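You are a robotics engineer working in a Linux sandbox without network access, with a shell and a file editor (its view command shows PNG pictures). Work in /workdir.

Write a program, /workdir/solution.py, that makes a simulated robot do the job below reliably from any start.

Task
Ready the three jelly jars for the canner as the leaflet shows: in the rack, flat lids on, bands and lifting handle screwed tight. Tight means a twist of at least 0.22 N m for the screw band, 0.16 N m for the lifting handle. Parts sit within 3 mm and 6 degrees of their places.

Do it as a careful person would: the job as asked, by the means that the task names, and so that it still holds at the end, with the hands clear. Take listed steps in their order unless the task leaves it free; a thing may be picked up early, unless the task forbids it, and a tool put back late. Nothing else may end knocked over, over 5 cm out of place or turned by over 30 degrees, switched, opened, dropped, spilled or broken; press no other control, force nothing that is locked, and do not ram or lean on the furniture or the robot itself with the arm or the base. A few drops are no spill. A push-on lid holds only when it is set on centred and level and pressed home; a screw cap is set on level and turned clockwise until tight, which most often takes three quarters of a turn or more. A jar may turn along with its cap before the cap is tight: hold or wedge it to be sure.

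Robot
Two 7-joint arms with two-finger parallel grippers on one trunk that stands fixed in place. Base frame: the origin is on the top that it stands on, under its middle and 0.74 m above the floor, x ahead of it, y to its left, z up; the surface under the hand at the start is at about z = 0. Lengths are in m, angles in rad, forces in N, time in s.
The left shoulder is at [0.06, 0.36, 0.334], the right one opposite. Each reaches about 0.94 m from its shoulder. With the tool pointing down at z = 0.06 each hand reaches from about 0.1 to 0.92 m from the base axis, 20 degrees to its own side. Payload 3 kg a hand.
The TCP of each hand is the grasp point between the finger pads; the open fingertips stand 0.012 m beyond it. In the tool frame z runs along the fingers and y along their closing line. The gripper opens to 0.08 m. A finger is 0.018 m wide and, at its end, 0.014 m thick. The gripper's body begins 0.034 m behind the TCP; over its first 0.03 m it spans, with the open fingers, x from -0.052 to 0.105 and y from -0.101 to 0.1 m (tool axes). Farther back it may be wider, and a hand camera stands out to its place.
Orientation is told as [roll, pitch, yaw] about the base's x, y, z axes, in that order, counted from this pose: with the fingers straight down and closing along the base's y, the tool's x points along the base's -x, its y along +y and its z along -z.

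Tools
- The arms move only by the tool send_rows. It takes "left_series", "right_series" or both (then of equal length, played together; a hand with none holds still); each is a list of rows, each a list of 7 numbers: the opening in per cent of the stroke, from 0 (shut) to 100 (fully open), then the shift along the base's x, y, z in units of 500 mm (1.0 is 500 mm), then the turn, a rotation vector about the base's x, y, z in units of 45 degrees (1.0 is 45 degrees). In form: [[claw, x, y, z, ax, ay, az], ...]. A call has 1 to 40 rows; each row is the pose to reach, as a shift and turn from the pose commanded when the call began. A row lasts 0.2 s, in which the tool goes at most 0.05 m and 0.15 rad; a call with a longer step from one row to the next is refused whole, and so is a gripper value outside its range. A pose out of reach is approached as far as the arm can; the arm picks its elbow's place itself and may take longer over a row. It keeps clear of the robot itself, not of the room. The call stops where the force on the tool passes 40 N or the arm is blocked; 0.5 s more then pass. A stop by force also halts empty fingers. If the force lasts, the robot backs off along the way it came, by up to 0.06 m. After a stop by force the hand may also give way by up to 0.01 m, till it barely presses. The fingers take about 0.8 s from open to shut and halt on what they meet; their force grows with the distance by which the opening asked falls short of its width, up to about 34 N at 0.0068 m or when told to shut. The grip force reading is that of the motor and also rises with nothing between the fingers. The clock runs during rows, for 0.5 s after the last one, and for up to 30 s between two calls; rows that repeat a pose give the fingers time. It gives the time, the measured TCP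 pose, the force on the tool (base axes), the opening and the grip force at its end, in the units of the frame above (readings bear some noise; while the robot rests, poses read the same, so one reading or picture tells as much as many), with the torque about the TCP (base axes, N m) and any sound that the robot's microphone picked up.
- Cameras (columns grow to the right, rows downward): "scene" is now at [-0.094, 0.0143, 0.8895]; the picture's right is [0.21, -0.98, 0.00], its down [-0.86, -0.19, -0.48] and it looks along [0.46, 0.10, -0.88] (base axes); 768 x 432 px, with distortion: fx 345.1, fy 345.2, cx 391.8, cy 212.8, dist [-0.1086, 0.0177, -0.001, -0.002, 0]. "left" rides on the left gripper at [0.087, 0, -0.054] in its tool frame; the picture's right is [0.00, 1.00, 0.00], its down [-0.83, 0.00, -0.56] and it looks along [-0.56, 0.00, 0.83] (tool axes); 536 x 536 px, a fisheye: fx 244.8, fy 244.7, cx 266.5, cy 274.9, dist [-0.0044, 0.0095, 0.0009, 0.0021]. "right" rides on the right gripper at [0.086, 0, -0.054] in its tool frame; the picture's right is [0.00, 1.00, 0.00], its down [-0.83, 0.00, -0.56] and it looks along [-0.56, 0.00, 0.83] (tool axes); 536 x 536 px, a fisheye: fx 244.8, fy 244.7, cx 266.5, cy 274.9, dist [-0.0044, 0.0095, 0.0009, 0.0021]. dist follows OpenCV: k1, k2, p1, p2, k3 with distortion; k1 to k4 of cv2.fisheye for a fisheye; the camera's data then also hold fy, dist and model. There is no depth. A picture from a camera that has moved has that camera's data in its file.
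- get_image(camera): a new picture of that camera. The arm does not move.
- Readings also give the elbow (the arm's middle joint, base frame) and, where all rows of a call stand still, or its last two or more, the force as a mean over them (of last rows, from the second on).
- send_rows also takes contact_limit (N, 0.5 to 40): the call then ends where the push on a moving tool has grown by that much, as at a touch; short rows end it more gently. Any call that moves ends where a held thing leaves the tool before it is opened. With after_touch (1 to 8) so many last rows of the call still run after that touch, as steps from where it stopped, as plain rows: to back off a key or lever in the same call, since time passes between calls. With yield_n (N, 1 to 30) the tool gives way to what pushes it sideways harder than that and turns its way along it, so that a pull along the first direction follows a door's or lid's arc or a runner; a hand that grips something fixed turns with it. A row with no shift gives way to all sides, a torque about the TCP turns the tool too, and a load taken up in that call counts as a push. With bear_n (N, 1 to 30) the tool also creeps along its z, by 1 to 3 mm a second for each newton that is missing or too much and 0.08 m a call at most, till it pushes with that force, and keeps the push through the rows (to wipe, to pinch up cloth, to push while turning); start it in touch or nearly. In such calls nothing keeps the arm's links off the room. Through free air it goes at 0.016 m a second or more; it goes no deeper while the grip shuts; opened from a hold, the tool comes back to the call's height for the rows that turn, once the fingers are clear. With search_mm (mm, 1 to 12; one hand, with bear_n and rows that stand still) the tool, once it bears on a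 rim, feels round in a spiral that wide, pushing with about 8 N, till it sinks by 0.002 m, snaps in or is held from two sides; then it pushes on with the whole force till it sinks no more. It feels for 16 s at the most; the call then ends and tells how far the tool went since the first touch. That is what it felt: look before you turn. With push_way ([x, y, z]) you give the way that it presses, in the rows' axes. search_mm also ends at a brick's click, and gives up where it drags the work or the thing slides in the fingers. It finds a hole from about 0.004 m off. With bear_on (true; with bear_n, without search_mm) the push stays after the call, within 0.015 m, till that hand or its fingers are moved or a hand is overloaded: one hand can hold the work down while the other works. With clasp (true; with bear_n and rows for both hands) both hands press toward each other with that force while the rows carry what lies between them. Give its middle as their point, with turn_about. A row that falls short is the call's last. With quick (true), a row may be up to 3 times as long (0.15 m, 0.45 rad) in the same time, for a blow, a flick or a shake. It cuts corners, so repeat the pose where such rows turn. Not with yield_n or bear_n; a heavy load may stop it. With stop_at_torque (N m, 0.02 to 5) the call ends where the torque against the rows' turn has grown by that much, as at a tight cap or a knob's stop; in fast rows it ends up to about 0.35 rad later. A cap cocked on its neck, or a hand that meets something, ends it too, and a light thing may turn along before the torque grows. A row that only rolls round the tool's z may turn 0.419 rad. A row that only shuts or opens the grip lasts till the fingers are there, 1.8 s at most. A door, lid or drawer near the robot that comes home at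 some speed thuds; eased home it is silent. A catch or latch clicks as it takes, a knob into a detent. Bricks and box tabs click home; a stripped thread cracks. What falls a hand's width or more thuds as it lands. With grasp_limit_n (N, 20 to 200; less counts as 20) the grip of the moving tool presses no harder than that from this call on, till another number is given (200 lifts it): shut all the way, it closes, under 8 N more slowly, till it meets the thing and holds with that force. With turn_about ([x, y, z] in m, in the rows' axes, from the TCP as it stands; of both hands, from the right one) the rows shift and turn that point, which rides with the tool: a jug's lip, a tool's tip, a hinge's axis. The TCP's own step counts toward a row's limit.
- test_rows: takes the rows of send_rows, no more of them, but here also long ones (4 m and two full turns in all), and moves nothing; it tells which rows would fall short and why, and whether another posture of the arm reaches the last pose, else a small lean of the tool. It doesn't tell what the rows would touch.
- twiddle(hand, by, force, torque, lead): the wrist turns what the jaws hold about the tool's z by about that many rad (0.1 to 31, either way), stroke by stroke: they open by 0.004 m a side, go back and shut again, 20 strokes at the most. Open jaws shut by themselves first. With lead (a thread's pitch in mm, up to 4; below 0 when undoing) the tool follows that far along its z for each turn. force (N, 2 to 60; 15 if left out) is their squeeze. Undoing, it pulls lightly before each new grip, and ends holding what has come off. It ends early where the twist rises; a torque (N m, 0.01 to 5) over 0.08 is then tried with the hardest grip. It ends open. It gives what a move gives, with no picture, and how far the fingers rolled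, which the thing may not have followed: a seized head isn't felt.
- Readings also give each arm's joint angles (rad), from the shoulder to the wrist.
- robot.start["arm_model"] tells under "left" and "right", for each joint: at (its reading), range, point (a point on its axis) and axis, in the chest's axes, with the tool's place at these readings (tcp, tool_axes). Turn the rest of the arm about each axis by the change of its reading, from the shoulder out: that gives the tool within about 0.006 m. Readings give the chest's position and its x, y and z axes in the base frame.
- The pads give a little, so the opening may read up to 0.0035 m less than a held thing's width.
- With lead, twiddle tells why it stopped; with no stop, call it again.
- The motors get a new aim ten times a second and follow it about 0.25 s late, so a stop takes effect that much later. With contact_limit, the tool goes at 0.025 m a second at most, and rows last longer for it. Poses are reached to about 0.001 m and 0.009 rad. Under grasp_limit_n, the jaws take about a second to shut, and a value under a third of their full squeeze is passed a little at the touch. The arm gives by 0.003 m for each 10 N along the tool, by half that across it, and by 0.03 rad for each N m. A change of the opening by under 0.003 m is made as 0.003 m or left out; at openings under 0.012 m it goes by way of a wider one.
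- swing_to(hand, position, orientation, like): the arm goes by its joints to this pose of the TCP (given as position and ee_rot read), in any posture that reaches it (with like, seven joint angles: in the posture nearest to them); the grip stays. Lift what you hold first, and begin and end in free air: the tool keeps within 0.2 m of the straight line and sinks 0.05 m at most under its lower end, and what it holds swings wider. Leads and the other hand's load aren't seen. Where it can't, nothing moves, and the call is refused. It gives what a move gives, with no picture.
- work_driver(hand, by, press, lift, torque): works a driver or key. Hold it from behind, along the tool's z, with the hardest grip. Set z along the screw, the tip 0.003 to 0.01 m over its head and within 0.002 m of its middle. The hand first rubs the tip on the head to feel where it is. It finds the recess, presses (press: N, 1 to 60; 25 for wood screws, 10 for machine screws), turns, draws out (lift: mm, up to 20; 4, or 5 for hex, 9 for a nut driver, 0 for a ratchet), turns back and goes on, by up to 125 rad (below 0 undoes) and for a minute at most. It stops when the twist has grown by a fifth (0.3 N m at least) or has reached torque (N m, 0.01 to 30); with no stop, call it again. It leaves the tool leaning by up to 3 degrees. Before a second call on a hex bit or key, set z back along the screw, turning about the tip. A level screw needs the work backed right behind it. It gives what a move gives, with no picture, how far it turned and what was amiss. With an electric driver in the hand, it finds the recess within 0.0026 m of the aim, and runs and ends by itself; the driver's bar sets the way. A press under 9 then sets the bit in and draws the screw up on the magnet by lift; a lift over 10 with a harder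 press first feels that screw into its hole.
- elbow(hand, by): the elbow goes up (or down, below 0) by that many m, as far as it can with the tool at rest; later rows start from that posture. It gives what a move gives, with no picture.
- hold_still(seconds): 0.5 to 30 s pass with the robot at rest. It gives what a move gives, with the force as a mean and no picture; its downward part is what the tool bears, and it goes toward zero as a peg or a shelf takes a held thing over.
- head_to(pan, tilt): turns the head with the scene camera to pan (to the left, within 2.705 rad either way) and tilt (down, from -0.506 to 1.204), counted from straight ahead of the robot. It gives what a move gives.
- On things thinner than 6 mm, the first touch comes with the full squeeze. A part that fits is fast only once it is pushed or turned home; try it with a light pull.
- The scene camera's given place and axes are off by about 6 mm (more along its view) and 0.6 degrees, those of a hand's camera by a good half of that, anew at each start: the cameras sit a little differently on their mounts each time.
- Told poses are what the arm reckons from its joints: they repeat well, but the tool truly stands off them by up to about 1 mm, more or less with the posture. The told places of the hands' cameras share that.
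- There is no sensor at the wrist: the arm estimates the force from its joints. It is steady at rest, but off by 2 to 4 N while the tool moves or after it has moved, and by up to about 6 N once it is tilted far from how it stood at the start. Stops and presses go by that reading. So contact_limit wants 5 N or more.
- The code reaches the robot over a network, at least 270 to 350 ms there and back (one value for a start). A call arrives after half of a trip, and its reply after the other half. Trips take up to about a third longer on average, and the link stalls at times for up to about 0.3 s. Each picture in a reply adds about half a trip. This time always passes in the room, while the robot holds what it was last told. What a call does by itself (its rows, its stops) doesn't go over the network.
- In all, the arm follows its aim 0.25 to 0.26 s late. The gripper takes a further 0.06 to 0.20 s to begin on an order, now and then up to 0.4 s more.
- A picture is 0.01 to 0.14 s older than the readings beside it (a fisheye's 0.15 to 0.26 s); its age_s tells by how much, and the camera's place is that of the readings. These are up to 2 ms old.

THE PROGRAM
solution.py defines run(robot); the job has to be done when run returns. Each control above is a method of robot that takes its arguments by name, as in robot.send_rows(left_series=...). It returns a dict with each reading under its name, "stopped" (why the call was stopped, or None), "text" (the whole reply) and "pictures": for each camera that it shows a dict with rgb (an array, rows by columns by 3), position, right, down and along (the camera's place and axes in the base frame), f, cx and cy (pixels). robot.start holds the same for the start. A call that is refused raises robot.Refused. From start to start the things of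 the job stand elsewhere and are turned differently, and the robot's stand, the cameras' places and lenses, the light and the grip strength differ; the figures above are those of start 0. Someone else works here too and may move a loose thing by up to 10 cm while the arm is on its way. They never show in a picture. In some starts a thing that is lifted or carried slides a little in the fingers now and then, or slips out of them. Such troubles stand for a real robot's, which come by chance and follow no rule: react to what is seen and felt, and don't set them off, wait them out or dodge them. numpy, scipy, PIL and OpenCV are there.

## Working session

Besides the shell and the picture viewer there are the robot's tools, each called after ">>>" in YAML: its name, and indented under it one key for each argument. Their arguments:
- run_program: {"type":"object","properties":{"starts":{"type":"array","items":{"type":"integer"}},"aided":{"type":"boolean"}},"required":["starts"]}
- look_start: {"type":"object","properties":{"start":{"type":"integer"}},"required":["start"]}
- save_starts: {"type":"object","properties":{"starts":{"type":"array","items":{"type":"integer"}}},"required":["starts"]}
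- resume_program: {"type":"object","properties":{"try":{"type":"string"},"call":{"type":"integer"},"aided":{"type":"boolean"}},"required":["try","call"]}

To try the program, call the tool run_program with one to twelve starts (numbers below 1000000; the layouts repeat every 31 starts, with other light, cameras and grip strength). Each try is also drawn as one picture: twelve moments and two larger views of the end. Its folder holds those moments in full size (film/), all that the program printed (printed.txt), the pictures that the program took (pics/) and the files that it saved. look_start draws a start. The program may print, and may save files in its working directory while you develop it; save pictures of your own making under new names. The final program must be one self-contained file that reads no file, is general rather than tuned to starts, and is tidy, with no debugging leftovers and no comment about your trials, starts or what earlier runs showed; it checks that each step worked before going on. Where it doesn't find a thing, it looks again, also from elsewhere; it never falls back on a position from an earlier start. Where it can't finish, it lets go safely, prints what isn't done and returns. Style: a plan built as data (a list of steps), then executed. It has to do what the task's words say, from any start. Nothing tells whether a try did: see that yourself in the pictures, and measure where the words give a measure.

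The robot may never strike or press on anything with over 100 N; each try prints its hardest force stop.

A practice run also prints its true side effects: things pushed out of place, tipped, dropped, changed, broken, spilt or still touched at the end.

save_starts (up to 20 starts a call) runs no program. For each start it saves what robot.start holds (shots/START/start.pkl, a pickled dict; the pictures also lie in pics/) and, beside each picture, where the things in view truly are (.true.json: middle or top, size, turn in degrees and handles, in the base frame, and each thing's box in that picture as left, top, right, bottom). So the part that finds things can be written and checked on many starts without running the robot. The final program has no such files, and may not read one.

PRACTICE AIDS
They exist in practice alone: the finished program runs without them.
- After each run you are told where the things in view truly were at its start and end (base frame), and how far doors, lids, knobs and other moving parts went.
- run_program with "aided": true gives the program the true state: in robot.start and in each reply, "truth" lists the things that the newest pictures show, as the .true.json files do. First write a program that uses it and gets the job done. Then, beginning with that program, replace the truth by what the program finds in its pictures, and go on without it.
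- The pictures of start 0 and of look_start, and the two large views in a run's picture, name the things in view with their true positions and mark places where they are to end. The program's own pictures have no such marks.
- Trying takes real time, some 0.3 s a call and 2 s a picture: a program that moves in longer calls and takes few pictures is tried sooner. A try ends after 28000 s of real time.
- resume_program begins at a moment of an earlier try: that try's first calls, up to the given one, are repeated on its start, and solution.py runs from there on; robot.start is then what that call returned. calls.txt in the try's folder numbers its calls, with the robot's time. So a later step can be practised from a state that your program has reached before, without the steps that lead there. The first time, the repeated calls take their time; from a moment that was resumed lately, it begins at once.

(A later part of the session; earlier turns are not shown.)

```bash
cd /workdir; ls; wc -l dev/src/*; cat dev/src/50_hand.py
```

```text
dev
pics
runs
shots
solution.py
start0
    10 dev/src/00_head.py
    10 dev/src/05_const.py
   142 dev/src/10_geometry.py
   131 dev/src/20_arm.py
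   140 dev/src/30_camera.py
   148 dev/src/32_fit.py
    99 dev/src/34_rack.py
    98 dev/src/35_table.py
   271 dev/src/36_things.py
   272 dev/src/40_world.py
   412 dev/src/50_hand.py
   592 dev/src/60_job.py
    38 dev/src/devlog.py
  2363 total
# --------------------------------------------------------------------------- one arm at work

Move = namedtuple("Move", "cost hand way q opening grip", defaults=[None])

ROLL_STEP = 0.2


def lifted(poses, points):
    """Pose(s) raised, if need be, till the given points of the tool frame are at carrying height."""
    short = CARRY_HEIGHT - carry(poses, points)[..., 2].min(-1)
    return shifted(poses, np.maximum(short, 0.0)[..., None] * Z)


def pulled_taut(path, advance):
    """The same way without the corners that it can skip, and the others drawn in joint by joint while it stays clear."""
    path, ahead = path[:1], path[1:]
    while ahead:
        last = next((k for k in range(len(ahead) - 1, 0, -1) if advance(path[-1], ahead[k]) is ahead[k]), 0)
        path, ahead = path + [ahead[last]], ahead[last + 1:]
    for share in (0.7, 0.5, 0.3):
        for k in range(1, len(path) - 1):
            for joint in np.eye(len(path[k])):
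                pull = share * joint * ((path[k - 1] + path[k + 1]) / 2.0 - path[k])
                via = path[k] + pull
                if np.abs(pull).max() > 0.05 and all(advance(end, via) is via for end in (path[k - 1], path[k + 1])):
                    path[k] = via
    return path


def find_path(start, goal, advance):
    """Grows a tree from each end till they meet. advance(a, b) tells how far the straight way is clear."""
    chance, trees = np.random.default_rng(0), ([[start]], [[goal]])
    for tries in range(400):
        spread = 0.25 + tries / 500.0 if tries else 0.0
        target = start + chance.random() * (goal - start) + spread * chance.normal(size=len(start))
        for tree in trees[::(-1) ** tries]:
            branch = min(tree, key=lambda branch: np.linalg.norm(branch[-1] - target))
            target = advance(branch[-1], target)
            tree.append(branch + [target])
        if trees[0][-1][-1] is trees[1][-1][-1]:
            return pulled_taut(trees[0][-1] + trees[1][-1][-2::-1], advance)[1:]
    return None


class Hand:
    """Moves one arm clear of everything known, and keeps its last readings."""

    def __init__(self, robot, side, world):
        self.robot, self.side, self.world = robot, side, world
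        self.chain = Chain(robot.start["arm_model"][side], np.array(robot.start["chest position"]))
        self.other = None
        self.opening = STROKE
        self.held, self.held_width = None, 0.0
        self.grip = None
        self.read(robot.start)
        self.rest, self.parked = self.q, False
        self.mount = inverse(self.pose) @ camera_pose(robot.start["pictures"][side])
        self.felt, self.calibrated = None, False
        self.refused = []

    def read(self, reply):
        side = self.side
        axes = Rotation.from_euler("xyz", reply[side + "_ee_rot"]).as_matrix() @ TOOL_DOWN
        self.pose = frame(reply[side + "_position"], axes)
        self.q = np.array(reply[side + "_joint angles"], float)
        self.width, self.squeeze = reply[side + "_grip_width"], reply[side + "_grip_force"]
        self.push = reply[side + "_force"][2]
        self.stopped, self.clock = reply["stopped"], reply["clock"]
        log_reply(side, reply)  # dev

    def command(self, control, **arguments):
        """Calls the robot, and notices if what the hand held is gone."""
        self.read(control(**arguments))
        self.parked = False
        if self.held and self.width < self.held_width - 0.008:
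            name, self.held = self.held.kind.name, None
            self.world.doubts.append(self.pose[:3, 3])
            raise Trouble(f"the {name} is no longer between the fingers")

    def outline(self):
        """Points of the gripper and of what it holds, in the tool frame."""
        points = hand_points(max(self.width, self.opening))[0]
        return np.vstack([points, carry(self.grip, self.held.kind.points())]) if self.held else points

    # ---- planning

    def obstacle(self):
        """The arm as the other one has to reckon with it: it is parked before that moves, unless it holds something."""
        if self.held:
            return self.chain.solids(self.q) + self.held.kind.solids(self.pose @ self.grip)
        return self.chain.solids(self.rest)

    def surroundings(self, without=()):
        return self.world.solids(without) + swollen(self.other.obstacle(), 0.015)

    def column(self):
        return swollen(self.chain.column(), 0.028)

    def arm_gap(self, q, solids):
        """The room that the links have, beyond the distance that the robot keeps from itself."""
        balls, radii = self.chain.place(q)[1], self.chain.radii
        others = solids + swollen(self.other.obstacle(), 0.036)
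        return np.minimum(clearance(balls, others, radii), clearance(balls[..., 8:, :], self.column(), radii[8:] + 0.02))

    def tightness(self, poses, opening, without=(), slack=0.0):
        """A cost for how near the gripper comes to things at each pose; infinite where it may touch them."""
        points, margins = hand_points(opening)
        points, ground = carry(poses, points), self.world.ground()
        low = clearance(points, ground, margins, 0.005) + slack
        cost = np.where(low > 0.0004, 2.0 * (1.0 - ramp(low, 0.0, 0.005)) ** 2, np.inf)
        others = self.surroundings(without)[len(ground):] + self.column()
        near = clearance(points[low > 0.0004], others, margins, 0.015) + slack
        cost[low > 0.0004] += np.where(near > 0.0015, 5.0 * (1.0 - ramp(near, 0.0, 0.015)) ** 2, np.inf)
        return cost

    def rank(self, poses, costs, solids, last=None):
        """The poses in reach, best first, each with its best posture: (cost, pose index, q)."""
        index, q = self.chain.postures(poses, last)
        margin = self.chain.margin(q)
        index, q, margin = index[margin > 0.1], q[margin > 0.1], margin[margin > 0.1]
        cost = (costs[index] + 8.0 * np.maximum(0.4 - margin, 0.0) + 0.5 * np.abs(q[:, 2]) + 0.4 * np.abs(q[:, 4])
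                + 2.0 * np.maximum(np.abs(q[:, 2]) - 1.2, 0.0) + 3.0 * np.maximum(np.abs(q[:, 4]) - 1.5, 0.0)
                + np.abs(q - self.q) @ (0.3, 0.3, 0.3, 0.3, 0.2, 0.2, 0.1))
        for refused in self.refused:
            cost += 20.0 * (np.linalg.norm((q - refused)[:, :6], axis=1) < 0.4)
        best = np.argsort(cost)[:2500]
        index, q, gap = index[best], q[best], self.arm_gap(q[best], solids)
        cost = cost[best] + 30.0 * np.maximum(0.05 - gap, 0.0) + 50.0 * np.maximum(0.11 - self.chain.agility(q), 0.0)
        cost[gap < 0.005] = np.inf
        order = np.argsort(cost)
        first = order[np.sort(np.unique(index[order], return_index=True)[1])]
        return [(cost[k], index[k], q[k]) for k in first if np.isfinite(cost[k])]

    def follow(self, q, poses, solids):
        """The postures in which rows take the tool on through the poses, as far as the arm can go."""
        postures = []
        for pose in poses:
            q = self.chain.follow(q, pose)
            if q is None or self.chain.margin(q) < 0.06 or self.chain.agility(q) < 0.05:
                break
            if self.arm_gap(q[None], solids)[0] < 0.0:
                break
            postures.append(q)
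        return postures

    def rolled(self, q, pose, sense, solids):
        """The postures through which the upright tool can turn clockwise (sense 1) or the other way (-1)."""
        return self.follow(q, spin(Z, -sense * ROLL_STEP * np.arange(1, 28), pose[:3, 3]) @ pose, solids)[:-1]

    def plan(self, goals, costs, way_of, opening, without=()):
        """The best Move that takes the tool along the way to one of the goals and off again, or None."""
        costs = costs + self.tightness(goals, opening, without)
        best = np.argsort(costs)[:300]
        best = best[np.isfinite(costs[best])]
        if not len(best):
            return None
        ways, solids = np.stack(way_of(goals[best]), 1), self.surroundings(without)
        costs = costs[best] + 0.5 * self.tightness(ways, opening, without).max(1)
        for cost, k, q in self.rank(ways[:, 0], costs, solids)[:12]:
            if len(self.follow(q, ways[k], solids)) == len(ways[k]):
                return Move(cost, self, ways[k], q, opening)
        return None

    def spare_room(self, q, solids):
        """For each posture, what is left beyond the margins round the hand, at the links and at the joints."""
        points = carry(self.chain.place(q)[0], self.outline())
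        return np.stack([clearance(points, solids) - 0.02, clearance(points, [TRAVEL_FLOOR] + self.column()),
                         clearance(points, TRUNK), self.arm_gap(q, solids) - 0.01, 0.1 * (self.chain.margin(q) - 0.12)], -1)

    def route(self, goal):
        """Postures that lead from here to the goal, keeping the margins as far as both ends do; None if none do."""
        solids = self.surroundings()
        least = np.minimum(self.spare_room(np.array([self.q, goal]), solids).min(0), 0.0) - 0.003

        def advance(a, b):
            q = np.linspace(a, b, int(np.abs(b - a).max() / 0.06) + 3)
            clear = (self.spare_room(q, solids) > least).all(-1)
            return b if clear.all() else q[int(0.7 * np.argmin(clear))]

        return find_path(self.q, goal, advance)

    # ---- moving

    def swing(self, q, halvings=3):
        """Goes to a posture by the joints. The robot refuses some long swings, above all with a load, but not their parts."""
        pose = self.chain.place(q)[0]
        try:
            self.command(self.robot.swing_to, hand=self.side, position=pose[:3, 3].tolist(), like=q.tolist(),
                         orientation=Rotation.from_matrix(pose[:3, :3] @ TOOL_DOWN).as_euler("xyz").tolist())
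        except self.robot.Refused as why:
            log("REFUSED", halvings, self.q.round(2), q.round(2), why)  # dev
            if not halvings:
                raise
            for part in ((self.q + q) / 2.0, q):
                self.swing(part, halvings - 1)
        self.expect(pose, 0.01)

    def travel(self, q):
        """Goes through free air to a posture; tells whether there was a way."""
        route = self.route(q)
        log("route", self.side, self.chain.place(q)[0][:3, 3], q.round(2), route and len(route), "held" if self.held else "free", route and "top %.2f" % max(self.chain.place(np.linspace(a, b, 9))[0][:, 2, 3].max() for a, b in zip([self.q] + route, route)))  # dev
        try:
            for leg in route or ():
                for via in np.linspace(self.q, leg, int(np.abs(leg - self.q)[:6].max() / 1.4) + 2)[1:]:
                    self.swing(via)
        except self.robot.Refused:
            route = None
            self.leave_column()
        if route is None:
            self.refused.append(q)
        return route is not None

    def leave_column(self):
        """The robot starts no swing close by its own parts, so the hand goes forward from there."""
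        points, ahead = self.outline(), shifted(self.pose, 0.03 * X + 0.01 * Z)
        near = clearance(carry(self.pose, points), self.column() + self.other.column()) < 0.02
        if near and clearance(carry(ahead, points), self.world.solids()) > 0.01:
            self.glide(ahead, tolerance=0.03)

    def expect(self, pose, tolerance):
        shift, turn = twist(self.pose, pose)
        if self.stopped or np.linalg.norm(shift) > tolerance or np.linalg.norm(turn) > 0.06:
            raise Trouble(f"the {self.side} hand did not get where it was sent ({self.stopped or 'it fell short'})")

    def go_to_best(self, poses, costs, gap=0.02):
        """Travels to the best of the poses that is clear and in reach; tells whether there was one."""
        solids = self.surroundings()
        clear = clearance(carry(poses, self.outline()), swollen(solids, gap) + self.column()) > 0.0
        return any(self.travel(q) for _, _, q in self.rank(poses[clear], costs[clear], solids)[:5])

    def send(self, shifts, turns=None, **options):
        """Sends rows, given as shifts and rotation vectors from the pose last commanded."""
        turns = np.zeros_like(shifts) if turns is None else turns
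        claw = np.full((len(shifts), 1), 100.0 * self.opening / STROKE)
        rows = np.hstack([claw, shifts / ROW_SHIFT, turns / ROW_TURN])
        self.command(self.robot.send_rows, **{self.side + "_series": rows.tolist()}, **options)

    def head_for(self, pose, pace, **options):
        """Moves the tool straight toward a pose, by at most pace metres a row."""
        shift, turn = twist(self.pose, pose)
        count = min(int(max(np.linalg.norm(shift) / pace, np.linalg.norm(turn) / 0.12)) + 1, 39)
        shares = np.append(np.arange(1, count + 1) / count, 1.0)[:, None]
        self.send(shares * shift, shares * turn, **options)

    def glide(self, pose, pace=0.03, tolerance=0.004):
        self.head_for(pose, pace)
        self.expect(pose, tolerance)

    def withdraw(self, pose):
        """Goes a short way through free air: straight, unless that would take the elbow too near the walls."""
        def gap(q):
            return clearance(self.chain.place(q)[1], self.world.room(), self.chain.radii)

        q = self.chain.follow(self.q, pose)
        if q is not None and gap(q) < min(gap(self.q), 0.0):
            others = self.chain.postures(pose[None], self.q[6] + np.linspace(-1.0, 1.0, 41))[1]
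            far = np.where(gap(others) > 0.0, np.linalg.norm(others - self.q, axis=1), np.inf)
            log("ELBOW", gap(self.q), gap(q), far.min(initial=np.inf))  # dev
            if far.min(initial=np.inf) < 1.0:
                self.swing(others[np.argmin(far)])
                return
        self.glide(pose, 0.025, 0.02)

    def line_up(self, pose, point):
        """Glides to a pose, then makes up for what the arm has missed at a point of the tool frame."""
        self.glide(pose, 0.015)
        for _ in range(3):
            miss = (carry(pose, [point]) - carry(self.pose, [point]))[0]
            log("     miss", miss * 1000)  # dev
            if np.linalg.norm(miss[:2]) > 0.0004:
                self.glide(shifted(self.pose, miss))

    def reach(self, pose):
        """Goes slowly into a grasp; a touch just short of it is near enough."""
        self.head_for(pose, 0.005, contact_limit=12.0)
        if self.stopped and np.linalg.norm(twist(self.pose, pose)[0]) < 0.003:
            self.glide(backed(self.pose, 0.002))
        else:
            self.expect(pose, 0.004)

    def rise(self, by=0.0):
        """Goes straight up by that much, and in any case to carrying height."""
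        self.withdraw(lifted(shifted(self.pose, by * Z), self.outline()))

    def roll(self, by, pace, **options):
        """Turns the upright tool clockwise as seen from above, or back if by is below zero; tells how far it went."""
        before, count, sense = self.pose, int(abs(by) / pace) + 1, np.sign(by)
        self.send(np.zeros((count, 3)), np.outer(np.arange(1, count + 1) / count, -by * Z), **options)
        return sense * (np.mod(turn_between(-sense * Z, before[:3, 0], self.pose[:3, 0]) + 0.3, 2.0 * np.pi) - 0.3)

    def room_to_roll(self, sense):
        return ROLL_STEP * len(self.rolled(self.q, self.pose, sense, self.world.room()))

    def bear(self, force, gap=0.0, **options):
        """Creeps down across a gap till the tool presses with that force."""
        self.send(np.zeros((int(gap / 0.0016) + 5, 3)), bear_n=force, push_way=[0.0, 0.0, -1.0], **options)

    def sink(self, gap):
        """Lowers the load across a gap till it rests on something. Friction in the joints may stall a light push."""
        floor = self.pose[2, 3] - gap
        self.bear(9.0, gap)
        for _ in range(3):
            height = self.pose[2, 3]
            self.bear(12.0, max(height - floor, 0.0))
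            if height - self.pose[2, 3] < 0.0015:
                break

    def press(self, force):
        """Sinks or rises till the arm's give makes the tool press down with that force, unless the pads slide."""
        height = self.pose[2, 3]
        for _ in range(2):
            if abs(force - self.push) > 3.0 and self.pose[2, 3] > height - 0.002:
                self.send(np.outer((0.35, 0.65, 0.85, 1.0, 1.0), ARM_GIVE * (self.push - force) * Z))

    def set_fingers(self, opening):
        if opening != self.opening:
            self.opening = opening
            self.send(np.zeros((2, 3)))

    def shut_on(self, kind, tool):
        """Closes the fingers and checks by their opening that they hold the thing."""
        self.set_fingers(0.0)
        if not -0.006 < self.width - kind.width(tool) < 0.003:
            self.set_fingers(min(self.width + 0.014, STROKE))
            raise Trouble(f"the fingers did not close on the {kind.name}")

    def grasp(self, thing, goal, grip):
        """Goes in to the goal and takes hold of a thing. For one that lies very flat, the fingertips feel for the ground."""
        self.reach(goal)
        if clearance(carry(goal, self.outline()), self.world.ground()) < 0.0012:
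            self.bear(7.0)
        self.shut_on(thing.kind, inverse(grip))
        self.held, self.held_width = thing, self.width
        self.grip = shifted(grip, (inverse(self.pose) @ goal)[:3, 3] * (1.0, 0.0, 1.0))

    def let_go(self):
        """Opens a little and draws the fingers off."""
        self.held = None
        self.set_fingers(min(self.width + 0.014, STROKE))
        self.withdraw(backed(self.pose, 0.04))

    # ---- looking

    def look(self):
        picture = self.robot.get_image(camera=self.side)["pictures"][self.side]
        keep_picture(self, picture)  # dev
        return View(picture, self.pose @ self.mount, self.pose, self.width, self.felt)

    def viewpoints(self, target, distance, headings, leans):
        """Tool poses, by heading and lean, in which the camera looks at a point from that distance."""
        sight = self.mount[:3, 3] + distance * self.mount[:3, 2]
        return frame(target) @ spin(Z, headings)[:, None] @ spin(Y, leans) @ frame(axes=TOOL_DOWN) @ frame(-sight)

    def look_from(self, target, distance, heading, lean=0.0, leeway=0.8):
        """A picture of a point, along about the given heading; none if there is no such place."""
        headings, leans = heading + np.linspace(-leeway, leeway, 9), np.radians([-15.0, 0.0, 15.0, 30.0])
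        poses = self.viewpoints(target, distance, headings, leans).reshape(-1, 4, 4)
        costs = 1.5 * np.abs(headings - heading)[:, None] + 4.0 * np.abs(leans - lean)
        return [self.past_load(self.look())] if self.go_to_best(poses, costs.ravel()) else []

    def look_at_other(self, hiders):
        """Pictures, from different sides, of the rack and of the handle that the other hand holds over it."""
        rack, views = self.world.rack[:3, 3], []
        poses = np.concatenate([self.viewpoints(rack + 0.08 * Z, distance, circle(24), np.radians([-30.0, -15.0, 0.0]))
                                for distance in (0.26, 0.32)]).reshape(-1, 4, 4)
        eyes = (poses @ self.mount)[:, :3, 3]
        tube = carry(self.other.pose @ self.other.grip, np.linspace(-0.06, 0.03, 7)[:, None] * Z)
        costs = 20.0 * np.linalg.norm(eyes - rack, axis=1) + [20.0 * hidden(tube, eye, hiders).mean() for eye in eyes]
        while len(views) < 3 and self.go_to_best(poses, costs):
            views.append(self.look())
            costs = costs + 15.0 * (unit((eyes - rack)[:, :2]) @ unit((views[-1].eye - rack)[:2])) ** 4
        return views

    def past_load(self, view):
        """The view without the part that a held thing takes up."""
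        if self.held:
            view.cover(carry(self.pose @ self.grip, self.held.kind.points()))
        return view

    def slips(self, pitches):
        """Poses of the held thing if it has pivoted between the pads by so many degrees, or slid toward their tips."""
        return self.pose @ np.array([shifted(spin(Y, np.radians(pitch)) @ self.grip, sag * Z)
                                     for pitch in pitches for sag in (0.0, 0.007)])

    def follow_slip(self, view):
        """Notes if the held thing has slid or pivoted between the pads by more than touch can make up for."""
        kind, axes = self.held.kind, self.pose[:3, :3].T

        def between_pads(pose):
            ways = free_motions(pose, axes[1:], axes[1:2])
            ways[2, :3] = np.cross(ways[2, 3:], pose[:3, 3] - self.pose[:3, 3])
            return ways

        pose, score = best_fit([view], kind, self.slips((0.0, -12.0, 12.0, -24.0, 24.0)), motions=between_pads)
        slid = inverse(self.pose) @ pose @ inverse(self.grip)
        gross = abs(slid[2, 3]) > 0.006 or tilt_of(slid) > np.radians(13.0)
        log("     grip", kind.name, describe(self.grip), "slid", describe(slid @ frame(axes=TOOL_DOWN)), "%.2f -> %.2f" % (agreement([view], kind, self.pose @ self.grip), score))  # dev
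        check(kind.name + " by touch", self.pose @ self.grip, self.pose)  # dev
        if gross and score > max(agreement([view], kind, self.pose @ self.grip) + 0.25, kind.least_fit):
            self.grip = shifted(slid, -slid[1, 3] * Y) @ self.grip
            check(kind.name + " after SLIP", self.pose @ self.grip, self.pose)  # dev

    def park(self):
        """Waits out at its own side, with the hand high."""
        if not self.parked:
            out = np.sign(self.chain.shoulder[1])
            spots = grid((0.36, 0.44), out * np.array([0.56, 0.48, 0.4, 0.32, 0.24]), (0.34,))
            poses = frame(spots, TOOL_DOWN)[:, None] @ spin(Z, np.radians([-90.0, 0.0, 90.0]))
            self.go_to_best(poses.reshape(-1, 4, 4), np.repeat(-12.0 * np.abs(spots[:, 1]), 3), gap=0.04)
            self.rest, self.parked = self.q, True
```

```bash
cd /workdir; sed -n 1,420p dev/src/60_job.py
```

```text
# --------------------------------------------------------------------------- the work

def way_to_grasp(goals):
    """The tool's way to a grasp and up with the thing; the camera looks from the second pose."""
    above = lifted(backed(goals, 0.07), hand_points(STROKE)[0])
    return [above, backed(goals, 0.07), backed(goals, 0.04), backed(goals, 0.02), goals,
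            shifted(goals, 0.03 * Z), shifted(goals, 0.08 * Z)]


def way_to_release(points):
    """The tool's way down with a load and off again; the camera looks from the first pose."""
    return lambda goals: [lifted(shifted(goals, 0.06 * Z), points), shifted(goals, 0.03 * Z), goals,
                          backed(goals, 0.04), shifted(backed(goals, 0.04), 0.03 * Z)]


def way_to_drag(shift):
    """The tool's way down onto a thing, along with it and up again."""
    return lambda goals: [lifted(shifted(goals, 0.05 * Z), hand_points(0.0)[0]), shifted(goals, 0.02 * Z), goals,
                          shifted(goals, shift / 2.0), shifted(goals, shift), shifted(goals, shift + 0.06 * Z)]


class Job:
    """The skills that the plan's steps use."""

    def __init__(self, robot):
        self.robot = robot
        self.failures = (Trouble, robot.Refused, ValueError, IndexError, cv2.error)
        self.world = World(View(robot.start["pictures"]["scene"]))
        self.hands = left, right = Hand(robot, "left", self.world), Hand(robot, "right", self.world)
        left.other, right.other = right, left
        self.hand = left
        self.overviews = []
        self.chance, self.variety = np.random.default_rng(0), 0.0

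    def use(self, hand):
        hand.other.park()
        self.hand = hand
        return hand

    def vary(self, costs):
        """After a failure, other choices get their turn."""
        return costs + self.variety * self.chance.random(np.shape(costs))

    # ---- looking round

    def calibrate(self, hand):
        """Finds how the hand's camera sits on its mount, by the holes of the empty rack."""
        out, views = np.sign(hand.chain.shoulder[1]), []
        middle = spot_rack([View(self.robot.get_image(camera="scene")["pictures"]["scene"])])[0]
        for heading, distance, lean, aside in ((-1.8, 0.25, 0.26, 0.0), (-0.6, 0.34, 0.5, 0.07), (0.0, 0.27, 0.0, 0.0),
                                               (1.1, 0.25, 0.26, 0.0)):
            views += hand.look_from(middle + aside * out * Y, distance, self.vary(heading) * out, lean, 0.4)
        found = calibrate(views, hand.mount, middle)
        if found is None:
            raise Trouble(f"the {hand.side} camera does not see the rack's holes")
        hand.mount, self.world.rack = found
        hand.felt, hand.calibrated = np.median([view.felt for view in views], 0), True

    def overview(self, middle, distance):
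        """Pictures of a point from three sides, by the hand on whose side it lies."""
        out = 1.0 if middle[1] > 0.5 * self.world.rack[1, 3] else -1.0
        hand, turn, views = self.use(self.hands[out < 0.0]), self.vary(0.0), []
        for heading in out * (turn + np.array([0.0, -1.6, -3.1])):
            views += (hand.look_from(middle * (1.0, 1.0, 0.0), distance, heading, 0.15)
                      or hand.look_from(np.array([0.36, 0.8 * middle[1], 0.0]), 0.38, heading, 0.15))
        if len(views) < 2:
            raise Trouble("there is no place to look from")
        return views

    def survey(self):
        """Looks over the whole table."""
        world, views = self.world, {}
        for hand in self.hands:
            if not hand.calibrated:
                self.calibrate(self.use(hand))
            out = np.sign(hand.chain.shoulder[1])
            middle = np.array([0.35, world.rack[1, 3] + 0.23 * out, 0.0])
            views[hand] = middle, self.overview(middle, 0.4)
        self.overviews = [view for _, some in views.values() for view in some]
        if world.leaflet is None:
            world.measure_table(self.overviews)
        if not world.measure_fixtures(self.overviews):
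            raise Trouble("the boards or the leaflet do not show")
        for middle, some in views.values():
            world.search(some, middle, 0.31)

    def look_again(self, middle):
        """Looks closely round a point where something went otherwise than planned."""
        views = self.overview(np.array([np.clip(middle[0], 0.26, 0.48), middle[1], 0.0]), 0.3)
        if np.linalg.norm(middle - self.world.rack[:3, 3]) < 0.25:
            self.world.review_rack(views)
        self.world.search(views, middle * (1.0, 1.0, 0.0), 0.22)

    # ---- planning

    def plan_release(self, hand, kind, grip, seats, costs, without):
        """The best Move that brings a thing, held in that way, to one of the seats."""
        opening = kind.width(inverse(grip)) + 0.013
        points = np.vstack([hand_points(opening)[0], carry(grip, kind.points())])
        return hand.plan(seats @ inverse(grip), self.vary(costs), way_to_release(points), opening, without)

    def plan_placing(self, hand, thing, grip, place):
        """The best Move to a place. Over the stud, the wrist leaves the other side free for the other hand's camera."""
        seats = frame(self.world.seat(thing.kind, place)) @ spin(Z, circle(24))
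        across = (seats @ inverse(grip))[:, 1, 2] * np.sign(hand.chain.shoulder[1]) * (place == STUD)
        costs = np.where(across < 0.4, 8.0 * np.maximum(across, 0.0), np.inf)
        return self.plan_release(hand, thing.kind, grip, seats, costs, [thing] + self.world.stack(place))

    def plan_setting_down(self, hand, thing, grip):
        """The best Move that leaves a thing on bare felt, upright if it can stand."""
        kind, (spots, room) = thing.kind, self.world.free_spots(self.overviews, [thing])
        leans = np.array([side * lean for lean in kind.rests for side in (-1.0, 1.0)])
        rests = spin(Y, np.radians(leans))
        rests = shifted(rests, -kind.lowest(rests)[:, None] * Z)
        drop = np.maximum(0.003 - carry(rests @ inverse(grip), hand_points(STROKE)[0])[..., 2].min(-1), 0.0)
        rests, leans = shifted(rests, drop[:, None] * Z)[drop < 0.006], np.abs(leans[drop < 0.006]) - min(kind.rests)
        far = np.linalg.norm((spots - thing.middle)[:, :2], axis=1)
        across = np.maximum(-spots[:, 1] * np.sign(hand.chain.shoulder[1]), 0.0)
        spot_costs = 4.0 * far + 8.0 * across + 40.0 * (0.12 - room) + 10.0 * np.abs(spots[:, 0] - 0.38)
        if not len(spots) or not len(rests):
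            return None
        best = [np.argmin(np.linalg.norm(spots - spot, axis=1)) for spot in peaks(-spot_costs, spots, 20, 0.06)]
        seats = frame(spots[best])[:, None, None] @ spin(Z, circle(12))[:, None] @ rests
        costs = np.broadcast_to(spot_costs[best, None, None] + 0.1 * leans, seats.shape[:3])
        return self.plan_release(hand, kind, grip, seats.reshape(-1, 4, 4), costs.ravel(), [thing])

    def onward_cost(self, hand, thing, grip, place):
        move = self.plan_setting_down(hand, thing, grip) if place is None else self.plan_placing(hand, thing, grip, place)
        return move.cost if move else np.inf

    def plan_grasp(self, thing, place):
        """The best Move to a grasp with which the thing can go to its place or, with none given, to a free spot."""
        kind, stance = thing.kind, facing(thing.pose, np.cross(Z, thing.pose[:3, 2]))
        over = place is None and kind.handed and tilt_of(thing.pose) > 2.3
        grips, costs = kind.holds(place is None and not over)
        grips = FLIP @ grips if over else grips
        widths = np.array([kind.width(grip) for grip in grips])
        goals = (stance @ spin(Z, circle(24)))[None] @ grips[:, None]
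        tilt = np.pi - tilt_of(goals)
        costs = self.vary(costs[:, None] + 1.5 * tilt ** 2 + 3.0 * np.abs(goals[..., 2, 1]))
        costs[(tilt > 1.15) | (np.abs(goals[..., 2, 1]) > 0.5)] = np.inf
        ease = costs.copy()
        for width in np.unique(widths):
            usable = np.isfinite(costs) & (widths == width)[:, None]
            ease[usable] += self.hand.tightness(goals[usable], width + 0.011, [thing])
        found = []
        for k in np.argsort(ease.min(1))[:np.isfinite(ease.min(1)).sum()]:
            if len(found) >= 4 and ease[k].min() > ease.min() + 0.5 or len(found) >= 10:
                break
            for hand in self.hands:
                grip = inverse(grips[k])
                onward = 0.0 if over else self.onward_cost(hand, thing, grip, place)
                for room, extra in ((0.02, 0.0), (0.011, 1.5)) if np.isfinite(onward) else ():
                    move = hand.plan(goals[k], costs[k] + extra, way_to_grasp, widths[k] + room, [thing])
                    if move:
                        found.append(move._replace(cost=move.cost + onward, grip=grip))
                        log("     option", hand.side, describe(grip), "open %.3f cost %.1f + %.1f" % (move.opening, move.cost, onward))  # dev
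        return min(found, key=lambda move: move.cost, default=None)

    def plan_drag(self, thing):
        """The best Move that draws a flat thing into the open under the shut fingertips, or None."""
        kind, shifts, moves = thing.kind, ring(0.065, 0.0, 24), []
        path = shifted(thing.pose, np.linspace(0.0, shifts, 9) + 0.004 * Z)
        room = clearance(carry(path, kind.points()), self.world.solids([thing])[1:] + self.hand.column() + self.hand.other.column())
        costs = np.where(room.min(0) > min(room[0, 0], 0.0) - 0.002, self.vary(-100.0 * room.mean(0)), np.inf)
        leans = np.radians(np.arange(-40.0, 41.0, 10.0))
        tips = spin(Z, circle(24))[:, None] @ grip_of(leans, 0.0) @ frame(np.outer(np.sign(leans), 0.009 * X) - 0.012 * Z)
        for k in np.argsort(costs)[:min(np.isfinite(costs).sum(), 5)]:
            goals = shifted(tips, thing.middle + kind.touch * unit(shifts[k]) - kind.bottom * Z).reshape(-1, 4, 4)
            moves += [hand.plan(goals, costs[k] + np.tile(2.0 * np.abs(leans), 24), way_to_drag(shifts[k]), 0.0, [thing])
                      for hand in self.hands]
        return min(filter(None, moves), key=lambda move: move.cost, default=None)

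    def plan_meetings(self, hand, grips):
        """Poses of the held thing, top toward the other hand, in which that can take it; and a cost for each."""
        taker, solids = hand.other, self.world.solids()
        across = spin(Z, np.radians([-25.0, 0.0, 25.0])) @ spin(X, np.sign(hand.chain.shoulder[1]) * np.pi / 2.0)
        spots = frame(grid((0.36, 0.44), (-0.12, 0.0, 0.12), (0.21, 0.27)))
        meetings = (spots[:, None, None] @ across[:, None] @ spin(Z, circle(8) + 0.3)).reshape(-1, 4, 4)
        before = backed(meetings[:, None] @ grips, 0.09).reshape(-1, 4, 4)
        room = clearance(carry(before, hand_points(STROKE)[0]), solids)
        costs = np.full(len(before), np.inf)
        for cost, k, _ in taker.rank(before, np.where(room > 0.025, 10.0 * before[:, 2, 3], np.inf), solids):
            costs[k] = cost
        costs = costs.reshape(len(meetings), -1).min(1)
        return meetings[np.isfinite(costs)], self.vary(costs[np.isfinite(costs)])

    # ---- taking and putting

    def approach(self, move):
        """Brings the open hand to where it sees the thing before its fingers."""
        hand = self.use(move.hand)
        hand.set_fingers(move.opening)
        if not hand.travel(move.q):
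            raise Trouble(f"the {hand.side} arm has no clear way")
        if np.linalg.norm(twist(hand.pose, move.way[1])[0]) > 0.005:
            hand.glide(move.way[1])
        return hand

    def take(self, thing, move):
        """Grasps a thing and lifts it. Tells False if a closer look shows that the grasp has no room."""
        kind, before = thing.kind, thing.pose
        self.world.doubts = [thing.middle]
        hand = self.approach(move)
        self.world.refine(thing, hand.look())
        goal = facing(thing.pose, before[:3, 1]) @ inverse(before) @ move.way[4]
        if not np.isfinite(hand.tightness(goal[None], move.opening, [thing], slack=0.0005)[0]):
            hand.rise()
            return False
        hand.glide(backed(goal, 0.055))
        hand.grasp(thing, goal, move.grip)
        self.world.things.remove(thing)
        hand.rise(0.03)
        self.world.doubts = []
        return True

    def drag(self, thing):
        """Draws a flat thing out of a spot where it cannot be grasped; tells whether there was a way."""
        move = self.plan_drag(thing) if thing.kind.touch else None
        if move:
            shift = twist(move.way[2], move.way[4])[0]
            self.world.doubts = [thing.middle + shift]
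            hand = self.approach(move)
            hand.bear(9.0, 0.025)
            hand.send(np.linspace(0.0, shift, 16)[1:], bear_n=9.0, push_way=[0.0, 0.0, -1.0])
            thing.pose = shifted(thing.pose, shift)
            hand.rise(0.03)
        return move is not None

    def hand_over(self, hand):
        """Has the other hand take an upside-down thing by its top. Gives that hand."""
        thing, taker = hand.held, hand.other
        grips = spin(Z, np.radians([-90.0, 90.0])) @ grip_of(0.0, thing.kind.handed)
        meetings, costs = self.plan_meetings(hand, grips)
        if not hand.go_to_best(meetings @ inverse(hand.grip), costs):
            raise Trouble(f"there is no room to turn the {thing.kind.name} over")
        hand.follow_slip(hand.look())
        thing.pose = hand.pose @ hand.grip
        goals = thing.pose @ grips
        taker.set_fingers(thing.kind.width(grips[0]) + 0.02)
        if not taker.go_to_best(backed(goals, 0.09), np.zeros(2), gap=0.005):
            raise Trouble(f"the {taker.side} arm has no clear way")
        k = np.argmax(goals[:, :3, 1] @ taker.pose[:3, 1])
        taker.line_up(backed(goals[k], 0.03), np.zeros(3))
        taker.grasp(thing, goals[k], inverse(grips[k]))
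        hand.let_go()
        hand.glide(backed(hand.pose, 0.05))
        return self.use(taker)

    def hover(self, hand, planner):
        """Carries the held thing to above its goal and sees how it sits in the fingers. Gives the Move and the view."""
        for _ in range(3):
            move = planner()
            if move and hand.travel(move.q):
                view = hand.look()
                hand.follow_slip(view)
                return move, hand.past_load(view)
        raise Trouble(f"the {hand.side} arm has no way to put the {hand.held.kind.name} down")

    def set_down(self, hand):
        """Leaves the held thing on a free spot, the right way up."""
        thing = hand.held
        if thing.kind.handed and hand.grip[2, 2] > 0.8:
            hand = self.hand_over(hand)
        for _ in range(2):
            before = hand.grip
            move = self.hover(hand, lambda: self.plan_setting_down(hand, thing, before))[0]
            if np.linalg.norm(before - hand.grip) < 0.1:
                break
        goal = shifted(move.way[2], -thing.kind.lowest(move.way[2] @ hand.grip) * Z)
        self.world.doubts.append((goal @ hand.grip)[:3, 3])
        hand.head_for(shifted(goal, 0.012 * Z), 0.005, contact_limit=12.0)
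        hand.bear(9.0, 0.012)
        thing.pose = hand.pose @ hand.grip
        self.world.things.append(thing)
        hand.let_go()
        hand.rise()

    def sight(self, hand):
        """Has the other hand see how the held handle hangs over the rack; tells whether it showed.
        Each picture is set right by the rack's rim, so that the camera's own errors drop out."""
        world, kind = self.world, hand.held.kind
        hiders = hand.chain.solids(hand.q) + world.standing()
        views = hand.other.look_at_other(hiders)
        hand.other.park()
        sides = [unit((view.eye - world.rack[:3, 3]) * (1.0, 1.0, 0.0)) for view in views]
        if max((np.cross(a, b)[2] for a in sides for b in sides), default=0.0) < 0.45 or not world.locate_rack(views):
            return False
        for view in views:
            rim = fit([view], RACK, world.rack, (0.004, 0.003, 0.002, 0.0015), sliding, hiders)[0]
            log("     rim", (rim - world.rack)[:2, 3] * 1000, view.eye)  # dev
            view.pose = shifted(view.pose, (world.rack - rim)[:3, 3])
        pose, score = best_fit(views, kind, hand.slips(np.linspace(-20.0, 20.0, 9)), hiders=hiders)
        log("     sighted", describe(inverse(hand.pose) @ pose @ inverse(hand.grip) @ frame(axes=TOOL_DOWN)), "tip moved", (carry(pose, [-0.06 * Z]) - carry(hand.pose @ hand.grip, [-0.06 * Z]))[0] * 1000, "%.2f" % score)  # dev
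        check("handle sighted", pose)  # dev
        if score > kind.least_fit:
            hand.grip = inverse(hand.pose) @ pose
        return score > kind.least_fit

    def aim(self, hand, place):
        """From above its place, the tool's pose that puts the held thing level onto it."""
        thing, world, found = hand.held, self.world, False
        for _ in range(4):
            view = self.hover(hand, lambda: self.plan_placing(hand, thing, hand.grip, place))[1]
            if place == STUD:
                if not self.sight(hand):
                    hand.refused.append(hand.q)
                    continue
            elif not (world.locate_place([view], place) or found):
                views = hand.look_from(world.rack[:3, 3], 0.3, 0.0, 0.15, 1.6)
                found = bool(views) and world.locate_place(views, place)
                if not found:
                    raise Trouble(f"the place for the {thing.kind.name} does not show")
                continue
            now = hand.pose @ hand.grip
            goal = frame(world.seat(thing.kind, place)) @ inverse(along(now[:3, 3], now[:3, 2])) @ hand.pose
            shift, turn = twist(hand.pose, goal)
            if (np.linalg.norm(shift[:2]) < 0.02 and np.linalg.norm(turn) < 0.2
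                    and np.isfinite(hand.tightness(goal[None], hand.width + 0.012, world.stack(place), 0.001)[0])):
                return goal
        raise Trouble(f"the {thing.kind.name} cannot be lined up with its place")

    def seat(self, hand, place):
        """Lowers the held thing into its place, feeling for it if it comes to rest too high."""
        kind = hand.held.kind
        for aside in kind.asides:
            goal = self.aim(hand, place)
            for peck in kind.pecks:
                above = shifted(goal, kind.way_in * Z + aside * np.cross(goal[:3, 1], Z) + peck)
                hand.line_up(above, carry(hand.grip, [kind.bottom * Z])[0])
                check(kind.name + " over its place", hand.pose @ hand.grip)  # dev
                hand.sink(kind.way_in)
                if kind.search and hand.pose[2, 3] > goal[2, 3] + 0.003:
                    log("     high before search", hand.pose[2, 3] - goal[2, 3])  # dev
                    hand.bear(10.0, kind.way_in, search_mm=kind.search)
                high = hand.pose[2, 3] - goal[2, 3]
                log("     high", high)  # dev
                if kind.leeway[0] < high < kind.leeway[1]:
                    return
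                hand.glide(shifted(hand.pose, (kind.way_in - high) * Z), 0.015, 0.01)
                if high < 0.0:
                    break
            hand.rise(0.04)
        raise Trouble(f"the {kind.name} does not go down into its place")

    def fetch(self, kind, place):
        """Picks up a thing of that kind. Gives the hand, or None if something had to be moved first."""
        world = self.world
        if not world.loose(kind):
            self.survey()
        blockers = world.in_the_way(kind, place)
        things = sorted(world.loose(kind), key=lambda thing: self.vary(
            tilt_of(thing.pose) + np.linalg.norm(thing.middle - world.rack[:3, 3])))
        if not things:
            raise Trouble(f"no {kind.name} shows on the table")
        choices = [(thing, goal) for goal in (place, None) for thing in things]
        for thing, goal in [(thing, goal) for thing, goal in choices if thing in blockers or not blockers] + [
                (thing, None) for thing in blockers]:
            for _ in range(3):
                log("PLAN", kind.name, thing.middle, "tilt %.0f" % np.degrees(tilt_of(thing.pose)), goal)  # dev
                move = self.plan_grasp(thing, goal)
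                if move is None:
                    break
                if self.take(thing, move):
                    if goal is not None:
                        return move.hand
                    self.set_down(move.hand)
                    return None
        if not any(map(self.drag, blockers or things)):
            world.doubts = [(blockers or things)[0].middle]
            raise Trouble(f"there is no room to grasp a {kind.name}")
        return None

    def put(self, kind, place):
        """Step: a thing of that kind goes to its place, and is seen to sit there."""
        hand = self.fetch(kind, place)
        if hand is None:
            return
        thing, self.world.doubts = hand.held, [self.world.rack[:3, 3]]
        self.world.turned[place], self.world.tight[place] = 0.0, False
        self.seat(hand, place)
        thing.pose = frame((*(hand.pose @ hand.grip)[:2, 3], kind.seat))
        self.world.things.append(thing)
        hand.let_go()
        hand.rise(0.02)
        thing.place = place
        if not self.world.still_placed(thing, [hand.look()]):
            thing.place = None
            raise Trouble(f"the {kind.name} does not sit in its place")
        self.world.doubts = []

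    # ---- screwing

    def screwing_moves(self, hand, thing):
        """Moves to a grasp from above with the wrist wound back; the elbow swings in a stroke and needs room too."""
        kind, without = thing.kind, self.world.stack(thing.place)
        goals = frame(thing.middle) @ spin(Z, circle(48)) @ kind.from_above
        opening, solids = kind.width(kind.from_above) + 0.014, hand.surroundings(without)
        if not np.isfinite(hand.tightness(goals, opening, without, 0.002)).all():
            return
        halfway = (hand.chain.low[6] + hand.chain.high[6]) / 2.0 + np.linspace(-0.06, 0.06, 13)
        for cost, k, q in hand.rank(goals, self.vary(np.zeros(len(goals))), solids, halfway)[:4]:
            back, ahead = (hand.rolled(q, goals[k], sense, solids) for sense in (-1.0, 1.0))
            stroke = np.array(back[::-1] + [q] + ahead)
            way = way_to_grasp(spin(Z, ROLL_STEP * len(back), thing.middle) @ goals[k])
            above = hand.follow(stroke[0], way[2::-1], solids)
            if len(above) == 3 and len(stroke) > 8:
                cost += 2.0 * ROLL_STEP * (27 - len(stroke)) + 60.0 * max(0.05 - hand.arm_gap(stroke, solids).min(), 0.0)
                log("     screwing", hand.side, len(stroke), "%.1f" % cost, hand.arm_gap(stroke, solids).min(), stroke[0].round(2), stroke[-1].round(2))  # dev
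                yield Move(cost, hand, way, above[-1], opening)

    def close_on(self, hand, thing):
        """Takes hold of a placed band or handle from above."""
        kind = thing.kind
        goal = facing(shifted(kind.from_above, thing.middle), hand.pose[:3, 1])
        if hand.pose[2, 3] > goal[2, 3] + 0.03:
            hand.glide(backed(goal, 0.025))
        hand.reach(goal)
        hand.shut_on(kind, kind.from_above)
```

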